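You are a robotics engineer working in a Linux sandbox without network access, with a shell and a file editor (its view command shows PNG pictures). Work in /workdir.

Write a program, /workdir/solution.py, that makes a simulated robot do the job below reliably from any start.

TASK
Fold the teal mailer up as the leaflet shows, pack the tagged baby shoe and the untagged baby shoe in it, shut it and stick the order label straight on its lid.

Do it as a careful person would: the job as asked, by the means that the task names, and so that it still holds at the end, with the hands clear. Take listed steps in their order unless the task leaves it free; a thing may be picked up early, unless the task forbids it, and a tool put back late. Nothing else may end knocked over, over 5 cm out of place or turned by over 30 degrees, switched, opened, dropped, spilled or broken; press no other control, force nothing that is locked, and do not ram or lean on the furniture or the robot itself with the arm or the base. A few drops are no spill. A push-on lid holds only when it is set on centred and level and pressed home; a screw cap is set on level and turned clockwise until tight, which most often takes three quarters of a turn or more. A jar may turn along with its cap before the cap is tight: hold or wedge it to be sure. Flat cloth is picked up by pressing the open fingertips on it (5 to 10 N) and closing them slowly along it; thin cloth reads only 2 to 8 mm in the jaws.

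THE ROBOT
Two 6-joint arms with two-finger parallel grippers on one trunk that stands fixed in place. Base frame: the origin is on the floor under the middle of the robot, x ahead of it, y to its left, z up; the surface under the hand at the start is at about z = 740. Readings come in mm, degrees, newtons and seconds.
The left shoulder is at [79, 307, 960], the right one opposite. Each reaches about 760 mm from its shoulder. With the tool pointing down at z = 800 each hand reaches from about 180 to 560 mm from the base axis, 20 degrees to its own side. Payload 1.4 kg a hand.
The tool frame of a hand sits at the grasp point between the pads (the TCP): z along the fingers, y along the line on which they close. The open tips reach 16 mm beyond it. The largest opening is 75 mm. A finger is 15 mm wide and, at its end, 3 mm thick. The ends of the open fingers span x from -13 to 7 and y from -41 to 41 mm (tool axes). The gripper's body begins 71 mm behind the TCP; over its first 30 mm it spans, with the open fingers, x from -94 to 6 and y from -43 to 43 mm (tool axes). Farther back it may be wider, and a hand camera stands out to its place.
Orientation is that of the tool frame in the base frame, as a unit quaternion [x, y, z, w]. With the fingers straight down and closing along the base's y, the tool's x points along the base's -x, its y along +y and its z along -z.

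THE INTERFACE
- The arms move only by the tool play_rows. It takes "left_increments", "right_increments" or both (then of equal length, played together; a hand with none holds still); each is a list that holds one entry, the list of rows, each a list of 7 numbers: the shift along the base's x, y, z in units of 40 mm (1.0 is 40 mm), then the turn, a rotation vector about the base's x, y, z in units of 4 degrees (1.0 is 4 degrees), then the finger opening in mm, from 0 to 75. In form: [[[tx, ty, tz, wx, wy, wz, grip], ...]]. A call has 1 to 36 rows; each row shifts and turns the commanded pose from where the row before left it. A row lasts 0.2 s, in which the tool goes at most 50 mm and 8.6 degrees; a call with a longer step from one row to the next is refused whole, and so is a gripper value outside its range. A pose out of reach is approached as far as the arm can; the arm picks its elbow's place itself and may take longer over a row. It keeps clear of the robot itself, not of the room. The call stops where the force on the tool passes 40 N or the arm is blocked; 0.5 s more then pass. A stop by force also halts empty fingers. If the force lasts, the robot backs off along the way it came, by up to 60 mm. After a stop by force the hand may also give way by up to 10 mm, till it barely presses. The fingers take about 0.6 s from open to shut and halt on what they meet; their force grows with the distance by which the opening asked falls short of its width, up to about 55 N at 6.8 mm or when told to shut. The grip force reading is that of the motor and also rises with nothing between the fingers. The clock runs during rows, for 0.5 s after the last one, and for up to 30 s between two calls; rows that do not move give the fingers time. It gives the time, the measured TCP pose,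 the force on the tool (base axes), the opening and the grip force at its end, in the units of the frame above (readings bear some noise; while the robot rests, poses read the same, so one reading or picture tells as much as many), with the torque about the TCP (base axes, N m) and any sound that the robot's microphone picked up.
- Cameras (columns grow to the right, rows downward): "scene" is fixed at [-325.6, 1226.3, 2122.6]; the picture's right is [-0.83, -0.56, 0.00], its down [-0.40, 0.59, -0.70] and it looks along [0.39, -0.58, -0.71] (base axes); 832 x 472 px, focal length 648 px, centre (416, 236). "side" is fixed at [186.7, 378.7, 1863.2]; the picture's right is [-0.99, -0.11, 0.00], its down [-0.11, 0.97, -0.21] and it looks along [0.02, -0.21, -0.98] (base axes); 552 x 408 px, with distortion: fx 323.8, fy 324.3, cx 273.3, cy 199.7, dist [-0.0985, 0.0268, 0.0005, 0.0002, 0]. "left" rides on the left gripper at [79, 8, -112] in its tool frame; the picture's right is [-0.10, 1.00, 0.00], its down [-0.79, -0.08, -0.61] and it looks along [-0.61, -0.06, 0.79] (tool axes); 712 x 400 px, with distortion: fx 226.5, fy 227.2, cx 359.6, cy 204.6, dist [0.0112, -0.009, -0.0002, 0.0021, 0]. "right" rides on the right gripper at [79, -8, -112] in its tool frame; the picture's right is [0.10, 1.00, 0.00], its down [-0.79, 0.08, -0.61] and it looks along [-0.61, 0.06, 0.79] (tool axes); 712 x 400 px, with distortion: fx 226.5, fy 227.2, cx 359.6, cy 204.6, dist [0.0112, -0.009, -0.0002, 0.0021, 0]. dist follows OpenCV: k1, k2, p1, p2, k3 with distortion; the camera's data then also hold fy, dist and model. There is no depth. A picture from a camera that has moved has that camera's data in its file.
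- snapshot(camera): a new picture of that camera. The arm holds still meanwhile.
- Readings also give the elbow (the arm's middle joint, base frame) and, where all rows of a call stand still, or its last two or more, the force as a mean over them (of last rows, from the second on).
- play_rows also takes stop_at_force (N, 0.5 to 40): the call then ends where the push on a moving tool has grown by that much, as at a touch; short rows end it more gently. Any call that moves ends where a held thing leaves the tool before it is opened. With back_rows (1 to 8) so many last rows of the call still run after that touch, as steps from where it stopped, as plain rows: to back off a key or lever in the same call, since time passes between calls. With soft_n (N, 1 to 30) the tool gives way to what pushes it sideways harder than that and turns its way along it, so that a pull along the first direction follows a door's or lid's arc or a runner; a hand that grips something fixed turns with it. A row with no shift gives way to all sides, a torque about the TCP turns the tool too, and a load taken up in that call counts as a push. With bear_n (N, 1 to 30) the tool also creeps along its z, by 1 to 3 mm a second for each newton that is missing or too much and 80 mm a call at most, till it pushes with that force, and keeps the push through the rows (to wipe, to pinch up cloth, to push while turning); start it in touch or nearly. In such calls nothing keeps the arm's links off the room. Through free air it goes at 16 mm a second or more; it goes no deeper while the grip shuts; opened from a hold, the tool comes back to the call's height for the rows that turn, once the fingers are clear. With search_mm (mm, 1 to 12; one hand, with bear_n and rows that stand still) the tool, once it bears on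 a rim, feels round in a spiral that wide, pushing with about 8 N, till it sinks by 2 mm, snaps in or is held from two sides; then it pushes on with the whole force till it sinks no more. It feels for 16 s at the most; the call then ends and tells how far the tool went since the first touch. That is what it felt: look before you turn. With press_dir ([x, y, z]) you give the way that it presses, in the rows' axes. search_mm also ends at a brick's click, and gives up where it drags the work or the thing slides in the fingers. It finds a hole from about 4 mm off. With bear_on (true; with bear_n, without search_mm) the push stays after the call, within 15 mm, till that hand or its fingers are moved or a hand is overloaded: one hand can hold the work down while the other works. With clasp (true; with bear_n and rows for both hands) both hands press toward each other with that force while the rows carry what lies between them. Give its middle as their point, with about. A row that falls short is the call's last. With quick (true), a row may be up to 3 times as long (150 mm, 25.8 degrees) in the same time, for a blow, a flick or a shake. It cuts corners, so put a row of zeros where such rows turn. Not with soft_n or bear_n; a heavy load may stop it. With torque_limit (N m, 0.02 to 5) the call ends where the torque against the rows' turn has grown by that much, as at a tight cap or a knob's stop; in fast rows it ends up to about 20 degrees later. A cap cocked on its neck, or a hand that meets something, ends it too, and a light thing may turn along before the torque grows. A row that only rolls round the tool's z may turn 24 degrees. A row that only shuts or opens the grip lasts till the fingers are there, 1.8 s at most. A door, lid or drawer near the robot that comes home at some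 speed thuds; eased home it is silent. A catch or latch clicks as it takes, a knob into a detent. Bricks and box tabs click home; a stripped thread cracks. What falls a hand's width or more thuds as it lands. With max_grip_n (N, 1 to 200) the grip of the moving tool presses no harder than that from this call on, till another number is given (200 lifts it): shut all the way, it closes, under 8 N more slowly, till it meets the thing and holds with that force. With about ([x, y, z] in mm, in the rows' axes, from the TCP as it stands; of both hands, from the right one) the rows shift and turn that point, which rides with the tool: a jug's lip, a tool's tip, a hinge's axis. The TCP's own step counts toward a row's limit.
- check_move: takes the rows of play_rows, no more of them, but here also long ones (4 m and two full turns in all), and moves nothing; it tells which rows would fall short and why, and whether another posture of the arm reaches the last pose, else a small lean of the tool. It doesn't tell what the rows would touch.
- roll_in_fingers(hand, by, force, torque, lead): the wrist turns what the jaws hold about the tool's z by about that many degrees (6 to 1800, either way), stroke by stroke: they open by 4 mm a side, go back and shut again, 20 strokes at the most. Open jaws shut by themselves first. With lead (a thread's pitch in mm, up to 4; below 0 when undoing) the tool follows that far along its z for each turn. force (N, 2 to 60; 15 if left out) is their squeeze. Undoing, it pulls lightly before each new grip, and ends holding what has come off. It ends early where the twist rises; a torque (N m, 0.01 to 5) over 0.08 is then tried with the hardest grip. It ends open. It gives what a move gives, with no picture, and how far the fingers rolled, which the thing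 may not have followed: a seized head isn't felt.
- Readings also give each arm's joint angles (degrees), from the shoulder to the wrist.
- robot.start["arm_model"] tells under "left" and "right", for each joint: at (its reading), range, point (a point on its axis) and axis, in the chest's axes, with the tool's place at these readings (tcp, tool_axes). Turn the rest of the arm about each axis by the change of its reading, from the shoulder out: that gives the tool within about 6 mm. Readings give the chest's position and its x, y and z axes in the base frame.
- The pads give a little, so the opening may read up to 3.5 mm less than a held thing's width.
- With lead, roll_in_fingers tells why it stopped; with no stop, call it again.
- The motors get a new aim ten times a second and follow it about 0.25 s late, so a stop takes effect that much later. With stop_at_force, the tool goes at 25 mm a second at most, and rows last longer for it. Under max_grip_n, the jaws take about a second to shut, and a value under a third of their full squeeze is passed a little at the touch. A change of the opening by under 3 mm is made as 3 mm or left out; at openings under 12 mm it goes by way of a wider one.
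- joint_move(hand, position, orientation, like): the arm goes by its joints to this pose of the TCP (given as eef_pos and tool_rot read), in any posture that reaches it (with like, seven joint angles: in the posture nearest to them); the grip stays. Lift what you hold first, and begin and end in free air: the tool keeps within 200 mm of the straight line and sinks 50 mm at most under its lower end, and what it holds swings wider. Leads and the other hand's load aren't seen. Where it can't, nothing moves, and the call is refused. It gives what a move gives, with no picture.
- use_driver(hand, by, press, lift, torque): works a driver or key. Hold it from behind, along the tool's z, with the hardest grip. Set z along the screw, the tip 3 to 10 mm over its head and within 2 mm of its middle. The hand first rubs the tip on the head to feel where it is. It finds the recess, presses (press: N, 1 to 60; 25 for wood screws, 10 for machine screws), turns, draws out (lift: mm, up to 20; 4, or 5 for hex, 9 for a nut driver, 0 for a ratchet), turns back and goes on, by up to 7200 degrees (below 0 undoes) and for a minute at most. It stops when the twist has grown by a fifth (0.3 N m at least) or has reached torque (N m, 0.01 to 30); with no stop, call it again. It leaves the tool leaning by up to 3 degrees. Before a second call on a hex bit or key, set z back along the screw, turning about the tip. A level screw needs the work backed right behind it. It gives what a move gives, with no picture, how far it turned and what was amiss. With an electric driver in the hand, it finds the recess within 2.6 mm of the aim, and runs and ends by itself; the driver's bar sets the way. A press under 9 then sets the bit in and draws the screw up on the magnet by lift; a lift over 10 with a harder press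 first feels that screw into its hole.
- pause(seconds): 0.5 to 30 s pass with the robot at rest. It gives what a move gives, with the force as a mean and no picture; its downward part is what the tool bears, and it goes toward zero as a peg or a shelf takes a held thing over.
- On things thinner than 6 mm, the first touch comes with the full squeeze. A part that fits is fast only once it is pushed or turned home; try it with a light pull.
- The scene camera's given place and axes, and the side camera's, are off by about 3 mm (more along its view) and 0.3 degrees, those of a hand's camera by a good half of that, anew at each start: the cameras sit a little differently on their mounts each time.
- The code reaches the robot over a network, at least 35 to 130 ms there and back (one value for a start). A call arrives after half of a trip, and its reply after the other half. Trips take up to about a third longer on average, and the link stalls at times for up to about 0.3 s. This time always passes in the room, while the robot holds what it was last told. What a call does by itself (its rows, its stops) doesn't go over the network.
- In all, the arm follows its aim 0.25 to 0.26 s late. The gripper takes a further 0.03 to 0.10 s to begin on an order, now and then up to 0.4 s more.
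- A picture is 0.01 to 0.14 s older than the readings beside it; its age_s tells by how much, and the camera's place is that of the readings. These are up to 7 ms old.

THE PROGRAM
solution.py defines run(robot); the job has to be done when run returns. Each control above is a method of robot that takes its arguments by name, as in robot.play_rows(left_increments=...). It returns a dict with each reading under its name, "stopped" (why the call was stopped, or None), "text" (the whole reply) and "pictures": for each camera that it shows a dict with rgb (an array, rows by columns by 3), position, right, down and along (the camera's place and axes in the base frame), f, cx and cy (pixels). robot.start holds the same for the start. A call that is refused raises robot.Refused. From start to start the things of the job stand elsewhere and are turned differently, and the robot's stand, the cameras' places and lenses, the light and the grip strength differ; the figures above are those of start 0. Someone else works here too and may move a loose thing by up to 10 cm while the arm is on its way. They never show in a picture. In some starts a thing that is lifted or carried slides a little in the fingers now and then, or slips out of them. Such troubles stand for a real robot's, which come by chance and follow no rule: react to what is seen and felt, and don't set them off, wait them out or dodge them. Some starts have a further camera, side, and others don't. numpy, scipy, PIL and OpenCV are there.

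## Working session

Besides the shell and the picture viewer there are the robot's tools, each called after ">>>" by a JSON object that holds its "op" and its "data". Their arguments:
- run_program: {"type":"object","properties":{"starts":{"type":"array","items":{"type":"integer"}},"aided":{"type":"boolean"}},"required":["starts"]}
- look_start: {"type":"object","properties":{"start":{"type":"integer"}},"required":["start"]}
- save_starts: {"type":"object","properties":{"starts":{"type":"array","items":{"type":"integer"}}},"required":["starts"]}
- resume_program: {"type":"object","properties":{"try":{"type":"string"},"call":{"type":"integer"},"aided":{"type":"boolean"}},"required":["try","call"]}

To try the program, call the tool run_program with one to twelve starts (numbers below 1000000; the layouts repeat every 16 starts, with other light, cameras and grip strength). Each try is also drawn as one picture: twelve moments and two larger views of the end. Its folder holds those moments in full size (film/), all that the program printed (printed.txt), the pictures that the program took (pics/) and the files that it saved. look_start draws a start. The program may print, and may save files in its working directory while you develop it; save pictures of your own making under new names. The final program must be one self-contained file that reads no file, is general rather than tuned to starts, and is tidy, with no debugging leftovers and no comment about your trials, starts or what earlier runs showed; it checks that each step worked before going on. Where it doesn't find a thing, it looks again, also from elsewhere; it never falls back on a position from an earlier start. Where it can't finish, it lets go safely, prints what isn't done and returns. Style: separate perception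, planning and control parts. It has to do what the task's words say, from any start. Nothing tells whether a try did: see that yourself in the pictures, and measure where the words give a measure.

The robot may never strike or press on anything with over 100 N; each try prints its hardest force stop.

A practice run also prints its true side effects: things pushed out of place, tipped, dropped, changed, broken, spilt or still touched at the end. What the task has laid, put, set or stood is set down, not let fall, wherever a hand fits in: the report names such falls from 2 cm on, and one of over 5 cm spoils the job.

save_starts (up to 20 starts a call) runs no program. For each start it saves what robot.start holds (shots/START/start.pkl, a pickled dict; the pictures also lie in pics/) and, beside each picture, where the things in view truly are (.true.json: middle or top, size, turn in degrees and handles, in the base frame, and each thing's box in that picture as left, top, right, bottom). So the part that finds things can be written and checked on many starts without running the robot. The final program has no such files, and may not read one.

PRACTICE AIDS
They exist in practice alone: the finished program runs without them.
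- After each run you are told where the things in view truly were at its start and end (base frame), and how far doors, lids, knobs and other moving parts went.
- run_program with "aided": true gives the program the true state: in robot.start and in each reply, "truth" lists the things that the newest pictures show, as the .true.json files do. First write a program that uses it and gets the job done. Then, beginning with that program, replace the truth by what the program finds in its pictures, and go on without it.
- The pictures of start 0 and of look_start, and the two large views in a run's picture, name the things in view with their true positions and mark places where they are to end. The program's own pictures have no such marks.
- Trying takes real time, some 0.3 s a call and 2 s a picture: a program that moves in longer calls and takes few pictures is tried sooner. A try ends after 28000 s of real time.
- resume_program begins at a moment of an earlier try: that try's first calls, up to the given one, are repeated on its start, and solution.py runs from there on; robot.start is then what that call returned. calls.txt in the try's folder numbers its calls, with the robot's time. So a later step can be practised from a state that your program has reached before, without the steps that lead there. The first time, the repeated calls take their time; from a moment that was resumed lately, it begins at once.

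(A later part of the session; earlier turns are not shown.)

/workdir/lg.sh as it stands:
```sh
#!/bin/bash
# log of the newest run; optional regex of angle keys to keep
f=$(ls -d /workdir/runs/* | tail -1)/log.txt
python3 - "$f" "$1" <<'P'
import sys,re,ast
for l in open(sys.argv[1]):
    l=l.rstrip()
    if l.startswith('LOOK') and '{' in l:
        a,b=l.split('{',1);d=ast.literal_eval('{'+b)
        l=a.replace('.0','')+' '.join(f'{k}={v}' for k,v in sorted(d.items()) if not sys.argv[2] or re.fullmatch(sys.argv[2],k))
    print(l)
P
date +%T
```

>>> {"op": "resume_program", "data": {"try": "051_start3", "call": 196, "aided": true}}

```text
start 3: the program ran to its end; ended at 324 s after 26 calls; force stops 0; side effects: mailer is still touched; mailer right inner is still touched; picture: runs/052_start3/film.png
truly, at the start (base frame, mm): teal mailer middle [431.0, -43.0, 741.0], turned -87.0 degrees; tagged baby shoe middle [430.0, 258.0, 761.0], turned 87.0 degrees; teal mailer inside top [435.0, -43.0, 742.0], turned -87.0 degrees; untagged baby shoe middle [610.0, 205.0, 761.0], turned -59.0 degrees; order label middle [542.0, -427.0, 815.0], turned -55.0 degrees; teal mailer right front ear middle [347.0, -159.0, 741.0], turned to -0.0 degrees (shut 90.0, open 0.0); teal mailer left front ear middle [335.0, 63.0, 741.0], turned to -0.0 degrees (shut 90.0, open 0.0); teal mailer right wall top middle [439.0, -189.0, 741.0], turned to 0.0 degrees (shut 90.0, open 0.0); teal mailer right outer wall middle [437.0, -158.0, 741.0], turned to 0.0 degrees (shut 90.0, open 0.0); teal mailer right inner wall middle [440.0, -220.0, 741.0], turned to 0.0 degrees (shut 90.0, open 0.0); teal mailer left wall top middle [423.0, 103.0, 741.0], turned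 to 0.0 degrees (shut 90.0, open 0.0); teal mailer left inner wall middle [421.0, 134.0, 741.0], turned to 0.0 degrees (shut 90.0, open 0.0); teal mailer left outer wall middle [425.0, 72.0, 741.0], turned to 0.0 degrees (shut 90.0, open 0.0); teal mailer front wall middle [340.0, -48.0, 741.0], turned to 0.0 degrees (shut 90.0, open 0.0); teal mailer right back ear middle [526.0, -149.0, 741.0], turned to 0.0 degrees (shut 90.0, open 0.0); teal mailer left back ear middle [514.0, 73.0, 741.0], turned to 0.0 degrees (shut 90.0, open 0.0)
truly, at the end (base frame, mm): teal mailer middle [352.0, -24.0, 741.0], turned -88.0 degrees; tagged baby shoe middle [430.0, 258.0, 761.0], turned 87.0 degrees; teal mailer inside top [356.0, -24.0, 742.0], turned -88.0 degrees; untagged baby shoe middle [610.0, 205.0, 761.0], turned -59.0 degrees; order label middle [542.0, -427.0, 815.0], turned -55.0 degrees; teal mailer right inner wall middle [355.0, -106.0, 817.0], turned to 29.8 degrees (shut 90.0, open 0.0); teal mailer right wall top middle [355.0, -130.0, 798.0], turned to 43.3 degrees (shut 90.0, open 0.0); teal mailer left front ear middle [308.0, 63.0, 773.0], turned to 78.4 degrees (shut 90.0, open 0.0); teal mailer front wall middle [284.0, -27.0, 769.0], turned to 78.0 degrees (shut 90.0, open 0.0); teal mailer right front ear middle [314.0, -112.0, 774.0], turned to 84.2 degrees (shut 90.0, open 0.0); teal mailer right outer wall middle [355.0, -121.0, 768.0], turned to 69.4 degrees (shut 90.0, open 0.0); teal mailer left back ear middle [399.0, 67.0, 777.0], turned to 76.8 degrees (shut 90.0, open 0.0); teal mailer left outer wall middle [348.0, 90.0, 741.0], turned to 0.7 degrees (shut 90.0, open 0.0); teal mailer back wall middle [427.0, -22.0, 767.0], turned to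 64.0 degrees (shut 90.0, open 0.0); teal mailer right back ear middle [404.0, -101.0, 778.0], turned to 100.8 degrees (shut 90.0, open 0.0); teal mailer left wall top middle [347.0, 122.0, 742.0], turned to 0.7 degrees (shut 90.0, open 0.0)
truly, parts that move: teal mailer right front ear turns from 90 (shut) to 0 (open) degrees: -0 at the start, -0 to 139 on the way, 84.2 at the end; teal mailer left front ear turns from 90 (shut) to 0 (open) degrees: -0 at the start, -10.8 to 150.8 on the way, 78.4 at the end; teal mailer right wall top turns from 90 (shut) to 0 (open) degrees: 0 at the start, -0.6 to 73.2 on the way, 43.3 at the end; teal mailer right outer wall turns from 90 (shut) to 0 (open) degrees: 0 at the start, -7 to 91.6 on the way, 69.4 at the end; teal mailer right inner wall turns from 90 (shut) to 0 (open) degrees: 0 at the start, -0.1 to 57.7 on the way, 29.8 at the end; teal mailer left wall top turns from 90 (shut) to 0 (open) degrees: 0 at the start, -0.6 to 0.8 on the way, 0.7 at the end; teal mailer left inner wall turns from 90 (shut) to 0 (open) degrees: 0 at the start, 0 to 0.6 on the way, 0.5 at the end; teal mailer left outer wall turns from 90 (shut) to 0 (open) degrees: 0 at the start, 0 to 1.6 on the way, 0.7 at the end
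```

```bash
cd /workdir && ./lg.sh 'R[otifb]e?|F|B'
```

```text
quick [213.3 -22.1  -1.3] [202.2 -21.6  -0.9] r 56.9 a 44.3
LOOK 0  [352, -25, 741] -88 tilt 0 B=63.7 F=77.5 Rbe=77.1 Rfe=77.7 Ri=25.3 Rt=19.5
LOOK 1  [352, -25, 741] -88 tilt 0 B=63.6 F=77.5 Rbe=77.1 Rfe=77.7 Ri=7.5 Rt=4.2
CHECKPOINT set 205
[129.8 -18.8  85.7]
LOOK 2  [352, -25, 741] -88 tilt 0 B=63.6 F=77.5 Rbe=77.1 Rfe=77.7 Ri=28.6 Ro=32.7 Rt=35.8
[ 70.  -18.8  68.7] [69.8  0.  67.7]
LOOK 3  [352, -25, 741] -88 tilt 0 B=64.0 F=75.8 Rbe=98.8 Rfe=85.1 Ri=28.5 Ro=60.6 Rt=73.2
[ 48.5 -18.2  55.1] [53.3  0.  35.6]
LOOK 5  [352, -25, 741] -88 tilt 0 B=91.1 F=87.2 Rbe=172.0 Rfe=139.0 Ri=28.6 Ro=90.8 Rt=69.4
[ 54.5 -17.5  55.5] [61.6  0.  22.9]
LOOK 7  [352, -25, 741] -88 tilt 0 B=91.2 F=80.8 Rbe=171.4 Rfe=97.8 Ri=41.2 Ro=91.5 Rt=57.8
LOOK 8  [352, -25, 741] -88 tilt 0 B=91.1 F=80.8 Rbe=171.1 Rfe=98.0 Ri=50.5 Ro=91.6 Rt=49.4
w 24.5 [ 70.9 -17.1  55. ]
LOOK 9  [352, -24, 741] -88 tilt 0 B=91.1 F=80.8 Rbe=170.8 Rfe=98.0 Ri=57.7 Ro=91.6 Rt=42.9
LOOK 10  [352, -24, 741] -88 tilt 0 B=64.0 F=78.0 Rbe=100.8 Rfe=84.2 Ri=29.7 Ro=69.4 Rt=43.3
CHECKPOINT side1 222
CHECKPOINT last 222
15:26:20
```

```bash
cd /workdir && cat solution.py && wc -l dev.py src/*.py && cat lg.sh
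```

```text
import sys
sys.path.insert(0,'/workdir')
from dev import *
def run(robot):
    r=resume(robot,'051','held4')
    try: exp(r)
    finally: r.done()
def exp(r):
    r.side('right');r.ck('side1')
  214 dev.py
  239 src/a_geometry.py
   79 src/b_mailer.py
  178 src/c_perception.py
  169 src/d_control.py
  879 total
#!/bin/bash
# log of the newest run; optional regex of angle keys to keep
f=$(ls -d /workdir/runs/* | tail -1)/log.txt
python3 - "$f" "$1" <<'P'
import sys,re,ast
for l in open(sys.argv[1]):
    l=l.rstrip()
    if l.startswith('LOOK') and '{' in l:
        a,b=l.split('{',1);d=ast.literal_eval('{'+b)
        l=a.replace('.0','')+' '.join(f'{k}={v}' for k,v in sorted(d.items()) if not sys.argv[2] or re.fullmatch(sys.argv[2],k))
    print(l)
P
date +%T
```

```bash
cd /workdir && cat dev.py
```

```text
from lib import *
import pickle,time
np.set_printoptions(suppress=True,precision=1,linewidth=200)
def facing(z,x):
    z=unit(z);x=unit(np.asarray(x,float)-z*(z@x));return np.array([x,np.cross(z,x),z]).T
SHORT={'front wall':'F','back wall':'B','lid':'lid','tuck flap':'T'}
for s in('left','right'):
    for k,v in (('front ear','fe'),('back ear','be'),('outer wall','o'),('wall top','t'),('inner wall','i'),('lid wing','w')): SHORT[s+' '+k]=s[0].upper()+v
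class Counted:
    def __init__(s,robot,n=0): s._r=robot;s.n=n
    def __getattr__(s,k):
        v=getattr(s._r,k)
        if k in('start','Refused'): return v
        def f(**kw):
            s.n+=1
            return v(**kw)
        return f
def resume(robot,run,name):
    import glob
    d,n=pickle.load(open(glob.glob(f'/workdir/runs/{run}*')[0]+f'/ck_{name}.pkl','rb'))
    r=Dev.__new__(Dev);r.__dict__.update(d);r.robot=Counted(robot,n);r.pics=[];r.raw=[];r.lines=[];return r
class Dev(Rig):
    def ck(s,name):
        pickle.dump(({k:v for k,v in s.__dict__.items() if k not in('robot','pics','raw','lines')},s.robot.n),open(f'ck_{name}.pkl','wb'));s.say('CHECKPOINT',name,s.robot.n)
    def __init__(s,robot,cal='/workdir/tmp/cal3.pkl'):
        super().__init__(Counted(robot));s.start_truth=robot.start.get('truth');s.pics=[];s.raw=[];s.lines=[]
        if cal:
            P,s.B=pickle.load(open(cal,'rb'))
            for h in HANDS: s[h].model.params,s[h].model.finger_shift=P[h]
    def say(s,*a):
        s.lines.append(' '.join(str(x) for x in a));open('log.txt','w').write('\n'.join(s.lines)+'\n')
    def take(s,reply):
        extra=[f'{k}: {v}' for k,v in reply.items() if not k.startswith(('left_','right_','chest','text','clock','truth','pictures','stopped')) and 'joints allow' not in k and 'stops so far' not in k]
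        if reply['stopped'] or extra: s.say('  !',reply['clock'],reply['stopped'],extra,reply['left_force'],reply['right_force'])
        s.clock=reply['clock']
        return super().take(reply)
    def at(s,R,tp,p): return s.B@place(R,np.asarray(tp,float),p)
    def way(s,R,tp,p,push=(0,0,0),w=None): return Way(s.at(R,tp,p),w,s.B[:3,:3]@np.array(push,float),tp)
    def rep(s,h,tp,tag=''):
        a=s[h];iB=invert(s.B)
        s.say(tag,h[0],'goal',apply(iB@a.goal,tp),'is',apply(iB@a.tool,tp),'F',iB[:3,:3]@a.force,'w',a.width,'lag',a.posture()[2]);s.raw.append((h,a.posture(),a.force,a.reading[h+'_torque']))
    def look(s,*cams,tag=''):
        T={}
        for c in cams:
            r=s.robot.snapshot(camera=c);p=Picture(r['pictures'][c])
            if c in HANDS:p.taken_by(s[c])
            s.pics.append((tag,c,p,r.get('truth'),{h:(s[h].tool,s[h].width) for h in HANDS}))
            for t in r.get('truth',[]): T[t['name']]=t
        s.T=T;m=T.get('teal mailer',{})
        s.ang={SHORT[n[12:]]:t['now'] for n,t in T.items() if 'now' in t}
        s.say('LOOK',len(s.pics)-len(cams),tag,m.get('centre'),m.get('yaw'),'tilt',m.get('tilt'),{k:v for k,v in s.ang.items() if abs(v)>0.25})
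    def resync(s):
        m=s.T['teal mailer'];c=np.array(m['centre'])
        if not hasattr(s,'B0'): s.B0=s.B.copy();t=[t for t in s.start_truth if t['name']=='teal mailer'][0];s.c0=np.array(t['centre']);s.y0=t['yaw']
        s.B=planar(*(s.B0[:3,3]+c-s.c0)[:2],heading(s.B0)+m['yaw']-s.y0)
    def done(s): s.ck('last');pickle.dump(s.pics,open('pics.pkl','wb'));pickle.dump(s.raw,open('raw.pkl','wb'))

LONG={'F':'front','B':'back','lid':'lid','T':'tuck'}
for s_ in HANDS:
    for k,v in (('front ear','fe'),('back ear','be'),('outer','o'),('top','t'),('inner','i'),('wing','w')): LONG[s_[0].upper()+v]=s_+' '+k
def folds(**kw): return {LONG[k]:v for k,v in kw.items()}
R0=np.array([[0,-1,0],[-1,0,0],[0,0,-1.]])
def att(inward=0,ahead=0,yaw=0):
    """right-side attitude in the mailer frame: pointing inward/ahead by these tilts, turned by yaw (ccw) first"""
    return spin([ahead,inward,0])@spin(Z*yaw)@R0
def mway(B,hand,R,tp,p,push=(0,0,0),w=None):
    s=-SIDE[hand];M=np.diag([s,1,1.]);N=np.diag([1,s,1.]);tp=N@tp
    return Way(B@place(M@R@N,tp,M@p),w,B[:3,:3]@M@push,tp)
def panel_gaps(m,S):
    out={}
    for n,F in m.panel_frames().items():
        L=apply(invert(F),S[:,:3]);poly=PANELS[n][3].astype(np.float32)
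        d=np.array([max(0,-cv2.pointPolygonTest(poly,(float(x),float(y)),True)) for x,y,_ in L])
        g=np.hypot(d,L[:,2]-CARD/2)-S[:,3];out[n]=(g.min(),g.argmin())
    return out
INV={v:k for k,v in LONG.items()}|{'base':'base'}
def audit(tag,ways,m=None,near=6):
    """ways: {hand: Way}"""
    S={};txt=tag
    for h,w in ways.items():
        q=inverse(h,w.tool);S[h]=arm_spheres(h,q,w.opening or 0);qq=q+joint_torque(h,q,w.point,w.push)/Arm.STIFFNESS
        txt+=f' | {h[0]} q{q.round().astype(int)} mg {joint_margin(q):.0f}/{joint_margin(qq):.0f} tab {(S[h][46:,2]-S[h][46:,3]).min()-740:.0f} xmin {(S[h][:-8,0]-S[h][:-8,3]).min():.0f}'
        if m: txt+=' '+' '.join(f'{INV[n]}:{g:.0f}#{i}' for n,(g,i) in panel_gaps(m,S[h]).items() if g<near)
    if len(S)==2: txt+=f' | hh {clearance(*S.values()):.0f}'
    print(txt)
def _W(s): return s.B@turn(Z,90*round(wrap(-90-heading(s.B))/90))
Dev.W=property(_W)
def _w(s,h,R,tp,p,push=(0,0,0),w=None): return mway(s.W,h,R,np.array(tp,float),np.array(p,float),np.array(push,float),w)
def _now(s,h,tp): sg=-SIDE[h];return (apply(invert(s.W)@s[h].tool,np.array(tp)*(1,sg,1))*(sg,1,1)).round(1)
def _press(s,h,R,xy,f=18,z=CARD,tp=(0,0,16),w=0):
    s.go(h,s.w(h,R,tp,[*xy,z+25],w=w),speed=150);s.settle(h,within=2,tries=2)
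    s.go(h,s.w(h,R,tp,[*xy,z+3]),s.w(h,R,tp,[*xy,z],[0,0,-1]),s.w(h,R,tp,[*xy,z],[0,0,-3]),s.w(h,R,tp,[*xy,z],[0,0,-6]),s.w(h,R,tp,[*xy,z],[0,0,-f]),speed=40)
Dev.w=_w;Dev.now=_now;Dev.press=_press
_take=Dev.take
def take(s,reply):
    n=len(s.lines);out=_take(s,reply)
    if len(s.lines)>n:
        s.warn=getattr(s,'warn',0)+1
        if s.warn>12: raise Failed('too many warnings')
    return out
Dev.take=take
VAR=[(-2,3.4,.8),(-4,2.8,.8),(-2,4,.8),(-6,3.4,.7)]
def _lift(s,h,R0_,tp,hinge,run,L,k,top,down=5,v=25,var=VAR,mid=30):
    """hinge: point on the crease abreast of the finger; run: flat direction; k: N m per degree"""
    hinge=np.array([*hinge,0.]);run=np.array([*run,0.]);e=hinge+L*run;ax=np.cross(run,Z);mid=mid*58/L
    for th,F,follow in var:
        R=spin(-th*ax)@R0_
        s.go(h,s.w(h,R,tp,e+9*run+22*Z,w=0),speed=150);s.go(h,s.w(h,R,tp,e+7*run+4*Z),speed=60)
        s.go(h,s.w(h,R,tp,e+7*run+1.5*Z),s.w(h,R,tp,e+7*run,-Z),s.w(h,R,tp,e+7*run,-2.5*Z),s.w(h,R,tp,e+7*run,-down*Z),speed=30);out=[s.now(h,tp)]
        s.go(h,s.w(h,R,tp,e,-(F+down*.6)*run-down*Z),speed=20);out.append(s.now(h,tp));r0=np.clip((out[1]-hinge)@run+.7,L-4,L+4)
        def way(a):
            u=run*cosd(a)+Z*sind(a);t=Z*cosd(a)-run*sind(a)
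            return s.w(h,spin(ax*follow*min(a,30))@R,tp,hinge+r0*u,k*min(a,.45*a+5.5)*1000/L*t-np.interp(a,[20,60,90],[F,2.2,.8])*u)
        s.go(h,way(0),*[way(a) for a in np.linspace(0,mid,4)[1:]],speed=v);p=s.now(h,tp)-hinge;r=np.hypot(p@run,p[2]);ok=r>r0-5
        s.say('lift',th,F,follow,*out,f'r {r:.1f} a {np.degrees(np.arctan2(p[2],p@run)):.1f}',ok)
        if ok:
            if top>mid: s.go(h,*[way(a) for a in np.linspace(mid,top,int((top-mid)*L/57.3/9)+2)[1:]],speed=40)
            return spin(ax*follow*min(top,30))@R
        s.go(h,s.w(h,R,tp,s.now(h,tp)+5*Z),s.w(h,R,tp,e+12*run+30*Z),speed=100)
    raise Failed('no lift')
Dev.lift=_lift
def mf(a,k): return k*min(a,.45*a+5.5)*1000
def arc(s,h,Rf,tp,x,sy,r,angles,inward=0,extra=1.):
    return [s.w(h,Rf(a) if callable(Rf) else Rf,tp,[x,sy*(62+r*cosd(a)),r*sind(a)],extra*mf(a,.003)/r*np.array([0,-sy*sind(a),cosd(a)])-inward*X) for a in angles]
Dev.arc=arc
def _off(s,h,up=60): s.go(h,Way(s[h].goal),Way(shift(0,0,up)@s[h].goal),speed=120)
Dev.off=_off

def _slide(r,target,f=8):
    tp=np.array([0,0,16.]);B=r.B;mid=blend(B,target,.5);d=mid[:3,:3].T@Y
    P={h:np.array([0,20,CARD])+SIDE[h]*110*d for h in HANDS}
    R={h:spin(X*-SIDE[h]*20)@spin(Y*-10)@spin(Z*-SIDE[h]*20)@DOWN for h in HANDS}
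    def W(h,t,up=0,k=0,drag=0):
        F=blend(B,target,t);v=unit(apply(blend(B,target,t+.01),P[h])-apply(F,P[h]))
        return Way(place(R[h],tp,apply(F,P[h])+up*Z),0,-k*Z+drag*k*v)
    r.move({h:[W(h,0,40)] for h in HANDS},speed=200)
    r.move({h:[W(h,0,4),*[W(h,0,0,k) for k in(1,3,f)]] for h in HANDS},speed=50)
    r.move({h:[W(h,t,0,f,.5) for t in np.linspace(0,1,9)]+[W(h,1,0,f),W(h,1),W(h,1,15),W(h,1,80)] for h in HANDS},speed=80)
    r.B=target;r.look('scene');r.resync()
Dev.slide=_slide
def pol(r,a,x0=62,y=0): return np.array([x0+r*cosd(a),y,r*sind(a)])
def tang(a): return np.array([-sind(a),0,cosd(a)])
def _see(s,h,use=False):
    s.look(h);p=s.pics[-1][2];f=fit_blank(p,invert(s.B)@p.pose)
    if f is None: s.say('see: none');return
    F=p.pose@invert(f[0]);D=invert(s.B)@F;tip=apply(invert(s.B)@s[h].tool,[0,0,16.]);tv=apply(invert(F)@s[h].tool,[0,0,16.])
    s.say('see',h,'tip model',tip,'vision',tv,'rot',spin_vector(D[:3,:3]),len(f[1]))
Dev.see=_see
def _flap(r,h,Rf,hinge,run,L,k,last,F=5,tx=4,press=0):
    """two-stage fold with a near-vertical finger; Rf(a) attitude"""
    hinge=np.array([*hinge,0.]);run=np.array([*run,0.]);R=Rf(0);s=np.sign(R[:,1]@-run);tp=np.array([tx,3*s,16])
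    u=lambda a:run*cosd(a)+Z*sind(a);t=lambda a:Z*cosd(a)-run*sind(a)
    R1=r.lift(h,R,tp,hinge[:2],run[:2],L,k,36,mid=26,var=[(-4,F,.6)]*3,down=4.5)
    r.go(h,r.w(h,R,tp,hinge+L*u(36)+15*run+5*Z),r.w(h,R,tp,hinge+(L+10)*run+8*Z),r.w(h,R,tp,hinge+(L+8)*run+3*Z),speed=80);r.look(h)
    c=tp+[0,2*s,-7];q=.72*L
    r.go(h,*[r.w(h,Rf(a),c,hinge+L*u(a),mf(a,k)/L*t(a)-F*u(a)) for a,F in((10,0),(10,4),(25,4),(40,3),(55,2),(70,1),(85,0))],speed=40);r.say(r.now(h,tp));r.look(h)
    A=np.linspace(100,last,4)
    r.go(h,*[r.w(h,Rf(a),tp,hinge+q*u(a),mf(a,k)/q*t(a)) for a in A],r.w(h,Rf(last),tp,hinge+q*u(last),(mf(last,k)/q+press)*t(last)),speed=50);r.say(r.now(h,tp));r.look(h)
    r.go(h,*[r.w(h,Rf(a),tp,hinge+q*u(a)) for q,a in((q,last-10),(q+4,120),(L+15,95))],speed=100);r.look(h,'scene')
Dev.flap=_flap
def link(a,b,c,d=36):
    u=lambda t:np.array([cosd(t),0,sind(t)])
    return np.array([62,0,.85])+58.1*u(a)+121.7*u(a+b)+d*u(a+b+c)
def link_force(a,b,c,rest=91):
    x=np.array([a,b,c],float);J=np.array([(link(*(x+e*.01))-link(*x))/np.radians(.01) for e in np.eye(3)])
    M=np.array([mf(a,.003)+15,-mf(-b,.003)+12,3*(c-rest)])
    f=np.linalg.lstsq(np.c_[J[:,0],J[:,2],np.ones(3)],M,rcond=None)[0]
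    return np.array([f[0],0,f[1]])
def wlink(a,b,s=92,d=33):
    u=lambda t:np.array([cosd(t),0,sind(t)])
    return np.array([62,0,.85])+58.1*u(a)+s*u(a+b)+d*u(a+b+90)
def earpose(sy,lean,e,r,h,tilt):
    """work frame; sy=-1 front. returns R, TCP"""
    up=np.array([0,sy*sind(lean),cosd(lean)]);inn=np.array([0,-sy*cosd(lean),sind(lean)])
    d=X*cosd(e)+inn*sind(e);p=np.array([83.3,sy*62,.85])+up*h+d*r
    z=-up*cosd(tilt)-d*sind(tilt)
    return facing(z,d*sy),p
def _ear(r,h,sy,lean0,last=150):
    rad,hh,tilt,e0=((34,44,0,20),(48,46,30,0))[sy>0];lean=(12,8)[sy>0]
    def W(e,w=0,up=0,l=lean,dy=0):
        R,p=earpose(sy,l,e,rad,hh,tilt);return r.w(h,R,[0,0,0],p+up*Z+dy*Y,w=w)
    dy=sy*(40*sind(lean0)-40*sind(lean)+rad*sind(e0+8))*.6
    r.go(h,W(e0,50,60,dy=dy),speed=150);r.settle(h,within=2);r.go(h,W(e0,50,dy=dy),speed=80);r.go(h,W(e0,0),W(e0,0),W(e0,0),speed=40);r.say('w',r[h].width);r.look(h)
    r.go(h,*[W(e) for e in np.linspace(e0,last,8)[1:]],speed=100);r.say(r.now(h,[0,0,0]),earpose(sy,lean,last,rad,hh,tilt)[1]);r.look(h,'scene')
    r.go(h,*[W(e) for e in np.linspace(last,78,4)[1:]],speed=100);r.go(h,W(78,36),W(78,36),W(78,36,50),speed=120);r.look(h,'scene')
Dev.ear=_ear
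def U(t): return np.array([cosd(t),0,sind(t)])
def roll(o,t,r): return np.array([85.9,0,.85])+58*U(o)+4.7*U(o+t)+r*U(o+2*t)
def _side(r,h,y=-20,stop=9):
    tp=np.array([3,3,16.]);hinge=np.array([146.2,y,0]);R=att(0);Yv=y*Y
    r.quick(h,R,tp,hinge[:2],[1,0],59.3,.0012,50,F=5,v=80);r.look(h)
    r.go(h,r.w(h,R,tp,hinge+75*U(42)),r.w(h,R,tp,[218,y,25]),speed=80);r.go(h,r.w(h,R,[3,28,16],[216,y,12],w=50),r.w(h,R,[3,28,16],[214,y,3]),speed=80);r.look(h)
    if r.ang.get('Ri',0)+r.ang.get('Li',0)<3 and r.ang: return
    r.ck('set')
    r.go(h,*[r.w(h,att(tl),[3,30,9],roll(o,t,57)+Yv,mf(t,.002)/57*tang(o+2*t)-F*U(o+2*t)) for o,t,F,tl in((2,4,0,0),(2,4,3,0),(6,13,3,0),(14,21,2,0),(25,27,1,8),(34,31,0,20))],speed=40);r.say(r.now(h,[3,28,16]));r.look(h)
    def P(o,t,tl,w,q=42,f=None): return r.w(h,att(tl),[0,w/2+1.5,16],roll(o,t,q)+Yv,mf(t,.002)/q*tang(o+2*t) if f is None else f,w=w)
    r.go(h,P(44,36,32,50,46),P(54,43,38,50),P(63,51,36,48),speed=50);r.say(r.now(h,[0,25,16]),roll(63,51,42));r.look(h,'scene')
    r.go(h,P(73,58,25,42),P(85,66,10,35,f=-1.5*X-Z),speed=40);r.say(r.now(h,[0,19,16]),roll(85,66,42));r.look(h,'scene')
    r.go(h,P(90,76,0,25,f=-2*X),speed=30);r.say(r.now(h,[0,14,16]),roll(90,76,42));r.look(h)
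    C=lambda w,z,f=2:r.w(h,R,[0,0,16],[86.8-max(w,6.4)/2,y,z],-f*X,w=w)
    r.go(h,C(16,19),C(16,19),C(10,18),C(10,18),speed=30);r.look(h);r.go(h,C(0,18),C(0,18),C(0,18),speed=30);r.say('w',r[h].width,r.now(h,[0,0,16]));r.look(h)
    r.go(h,r.w(h,R,[0,0,16],[83.5,y,18],w=30),r.w(h,R,[0,0,16],[83.5,y,18]),r.w(h,R,[0,0,16],[83.5,y,90]),speed=100);r.look(h,'scene')
Dev.side=_side
def _quick(s,h,R0_,tp,hinge,run,L,k,top,F=4.5,th=-4,follow=.6,down=4.5,v=70):
    hinge=np.array([*hinge,0.]);run=np.array([*run,0.]);e=hinge+L*run;ax=np.cross(run,Z);R=spin(-th*ax)@R0_
    s.go(h,s.w(h,R,tp,e+9*run+22*Z,w=0),speed=150);s.go(h,s.w(h,R,tp,e+7*run+4*Z),speed=60)
    s.go(h,s.w(h,R,tp,e+7*run+1.5*Z),s.w(h,R,tp,e+7*run,-Z),s.w(h,R,tp,e+7*run,-2.5*Z),s.w(h,R,tp,e+7*run,-down*Z),speed=30);out=[s.now(h,tp)]
    s.go(h,s.w(h,R,tp,e,-(F+down*.6)*run-down*Z),speed=20);out.append(s.now(h,tp));r0=np.clip((out[1]-hinge)@run+.7,L-4,L+4)
    def way(a):
        u=run*cosd(a)+Z*sind(a);t=Z*cosd(a)-run*sind(a)
        return s.w(h,spin(ax*follow*min(a,30))@R,tp,hinge+r0*u,k*min(a,.45*a+5.5)*1000/L*t-np.interp(a,[30,60,90],[F,2.5,.8])*u)
    s.go(h,way(0),*[way(a) for a in np.arange(10,top+1,10)],speed=v);p=s.now(h,tp)-hinge
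    s.say('quick',*out,f'r {np.hypot(p@run,p[2]):.1f} a {np.degrees(np.arctan2(p[2],p@run)):.1f}')
Dev.quick=_quick
```

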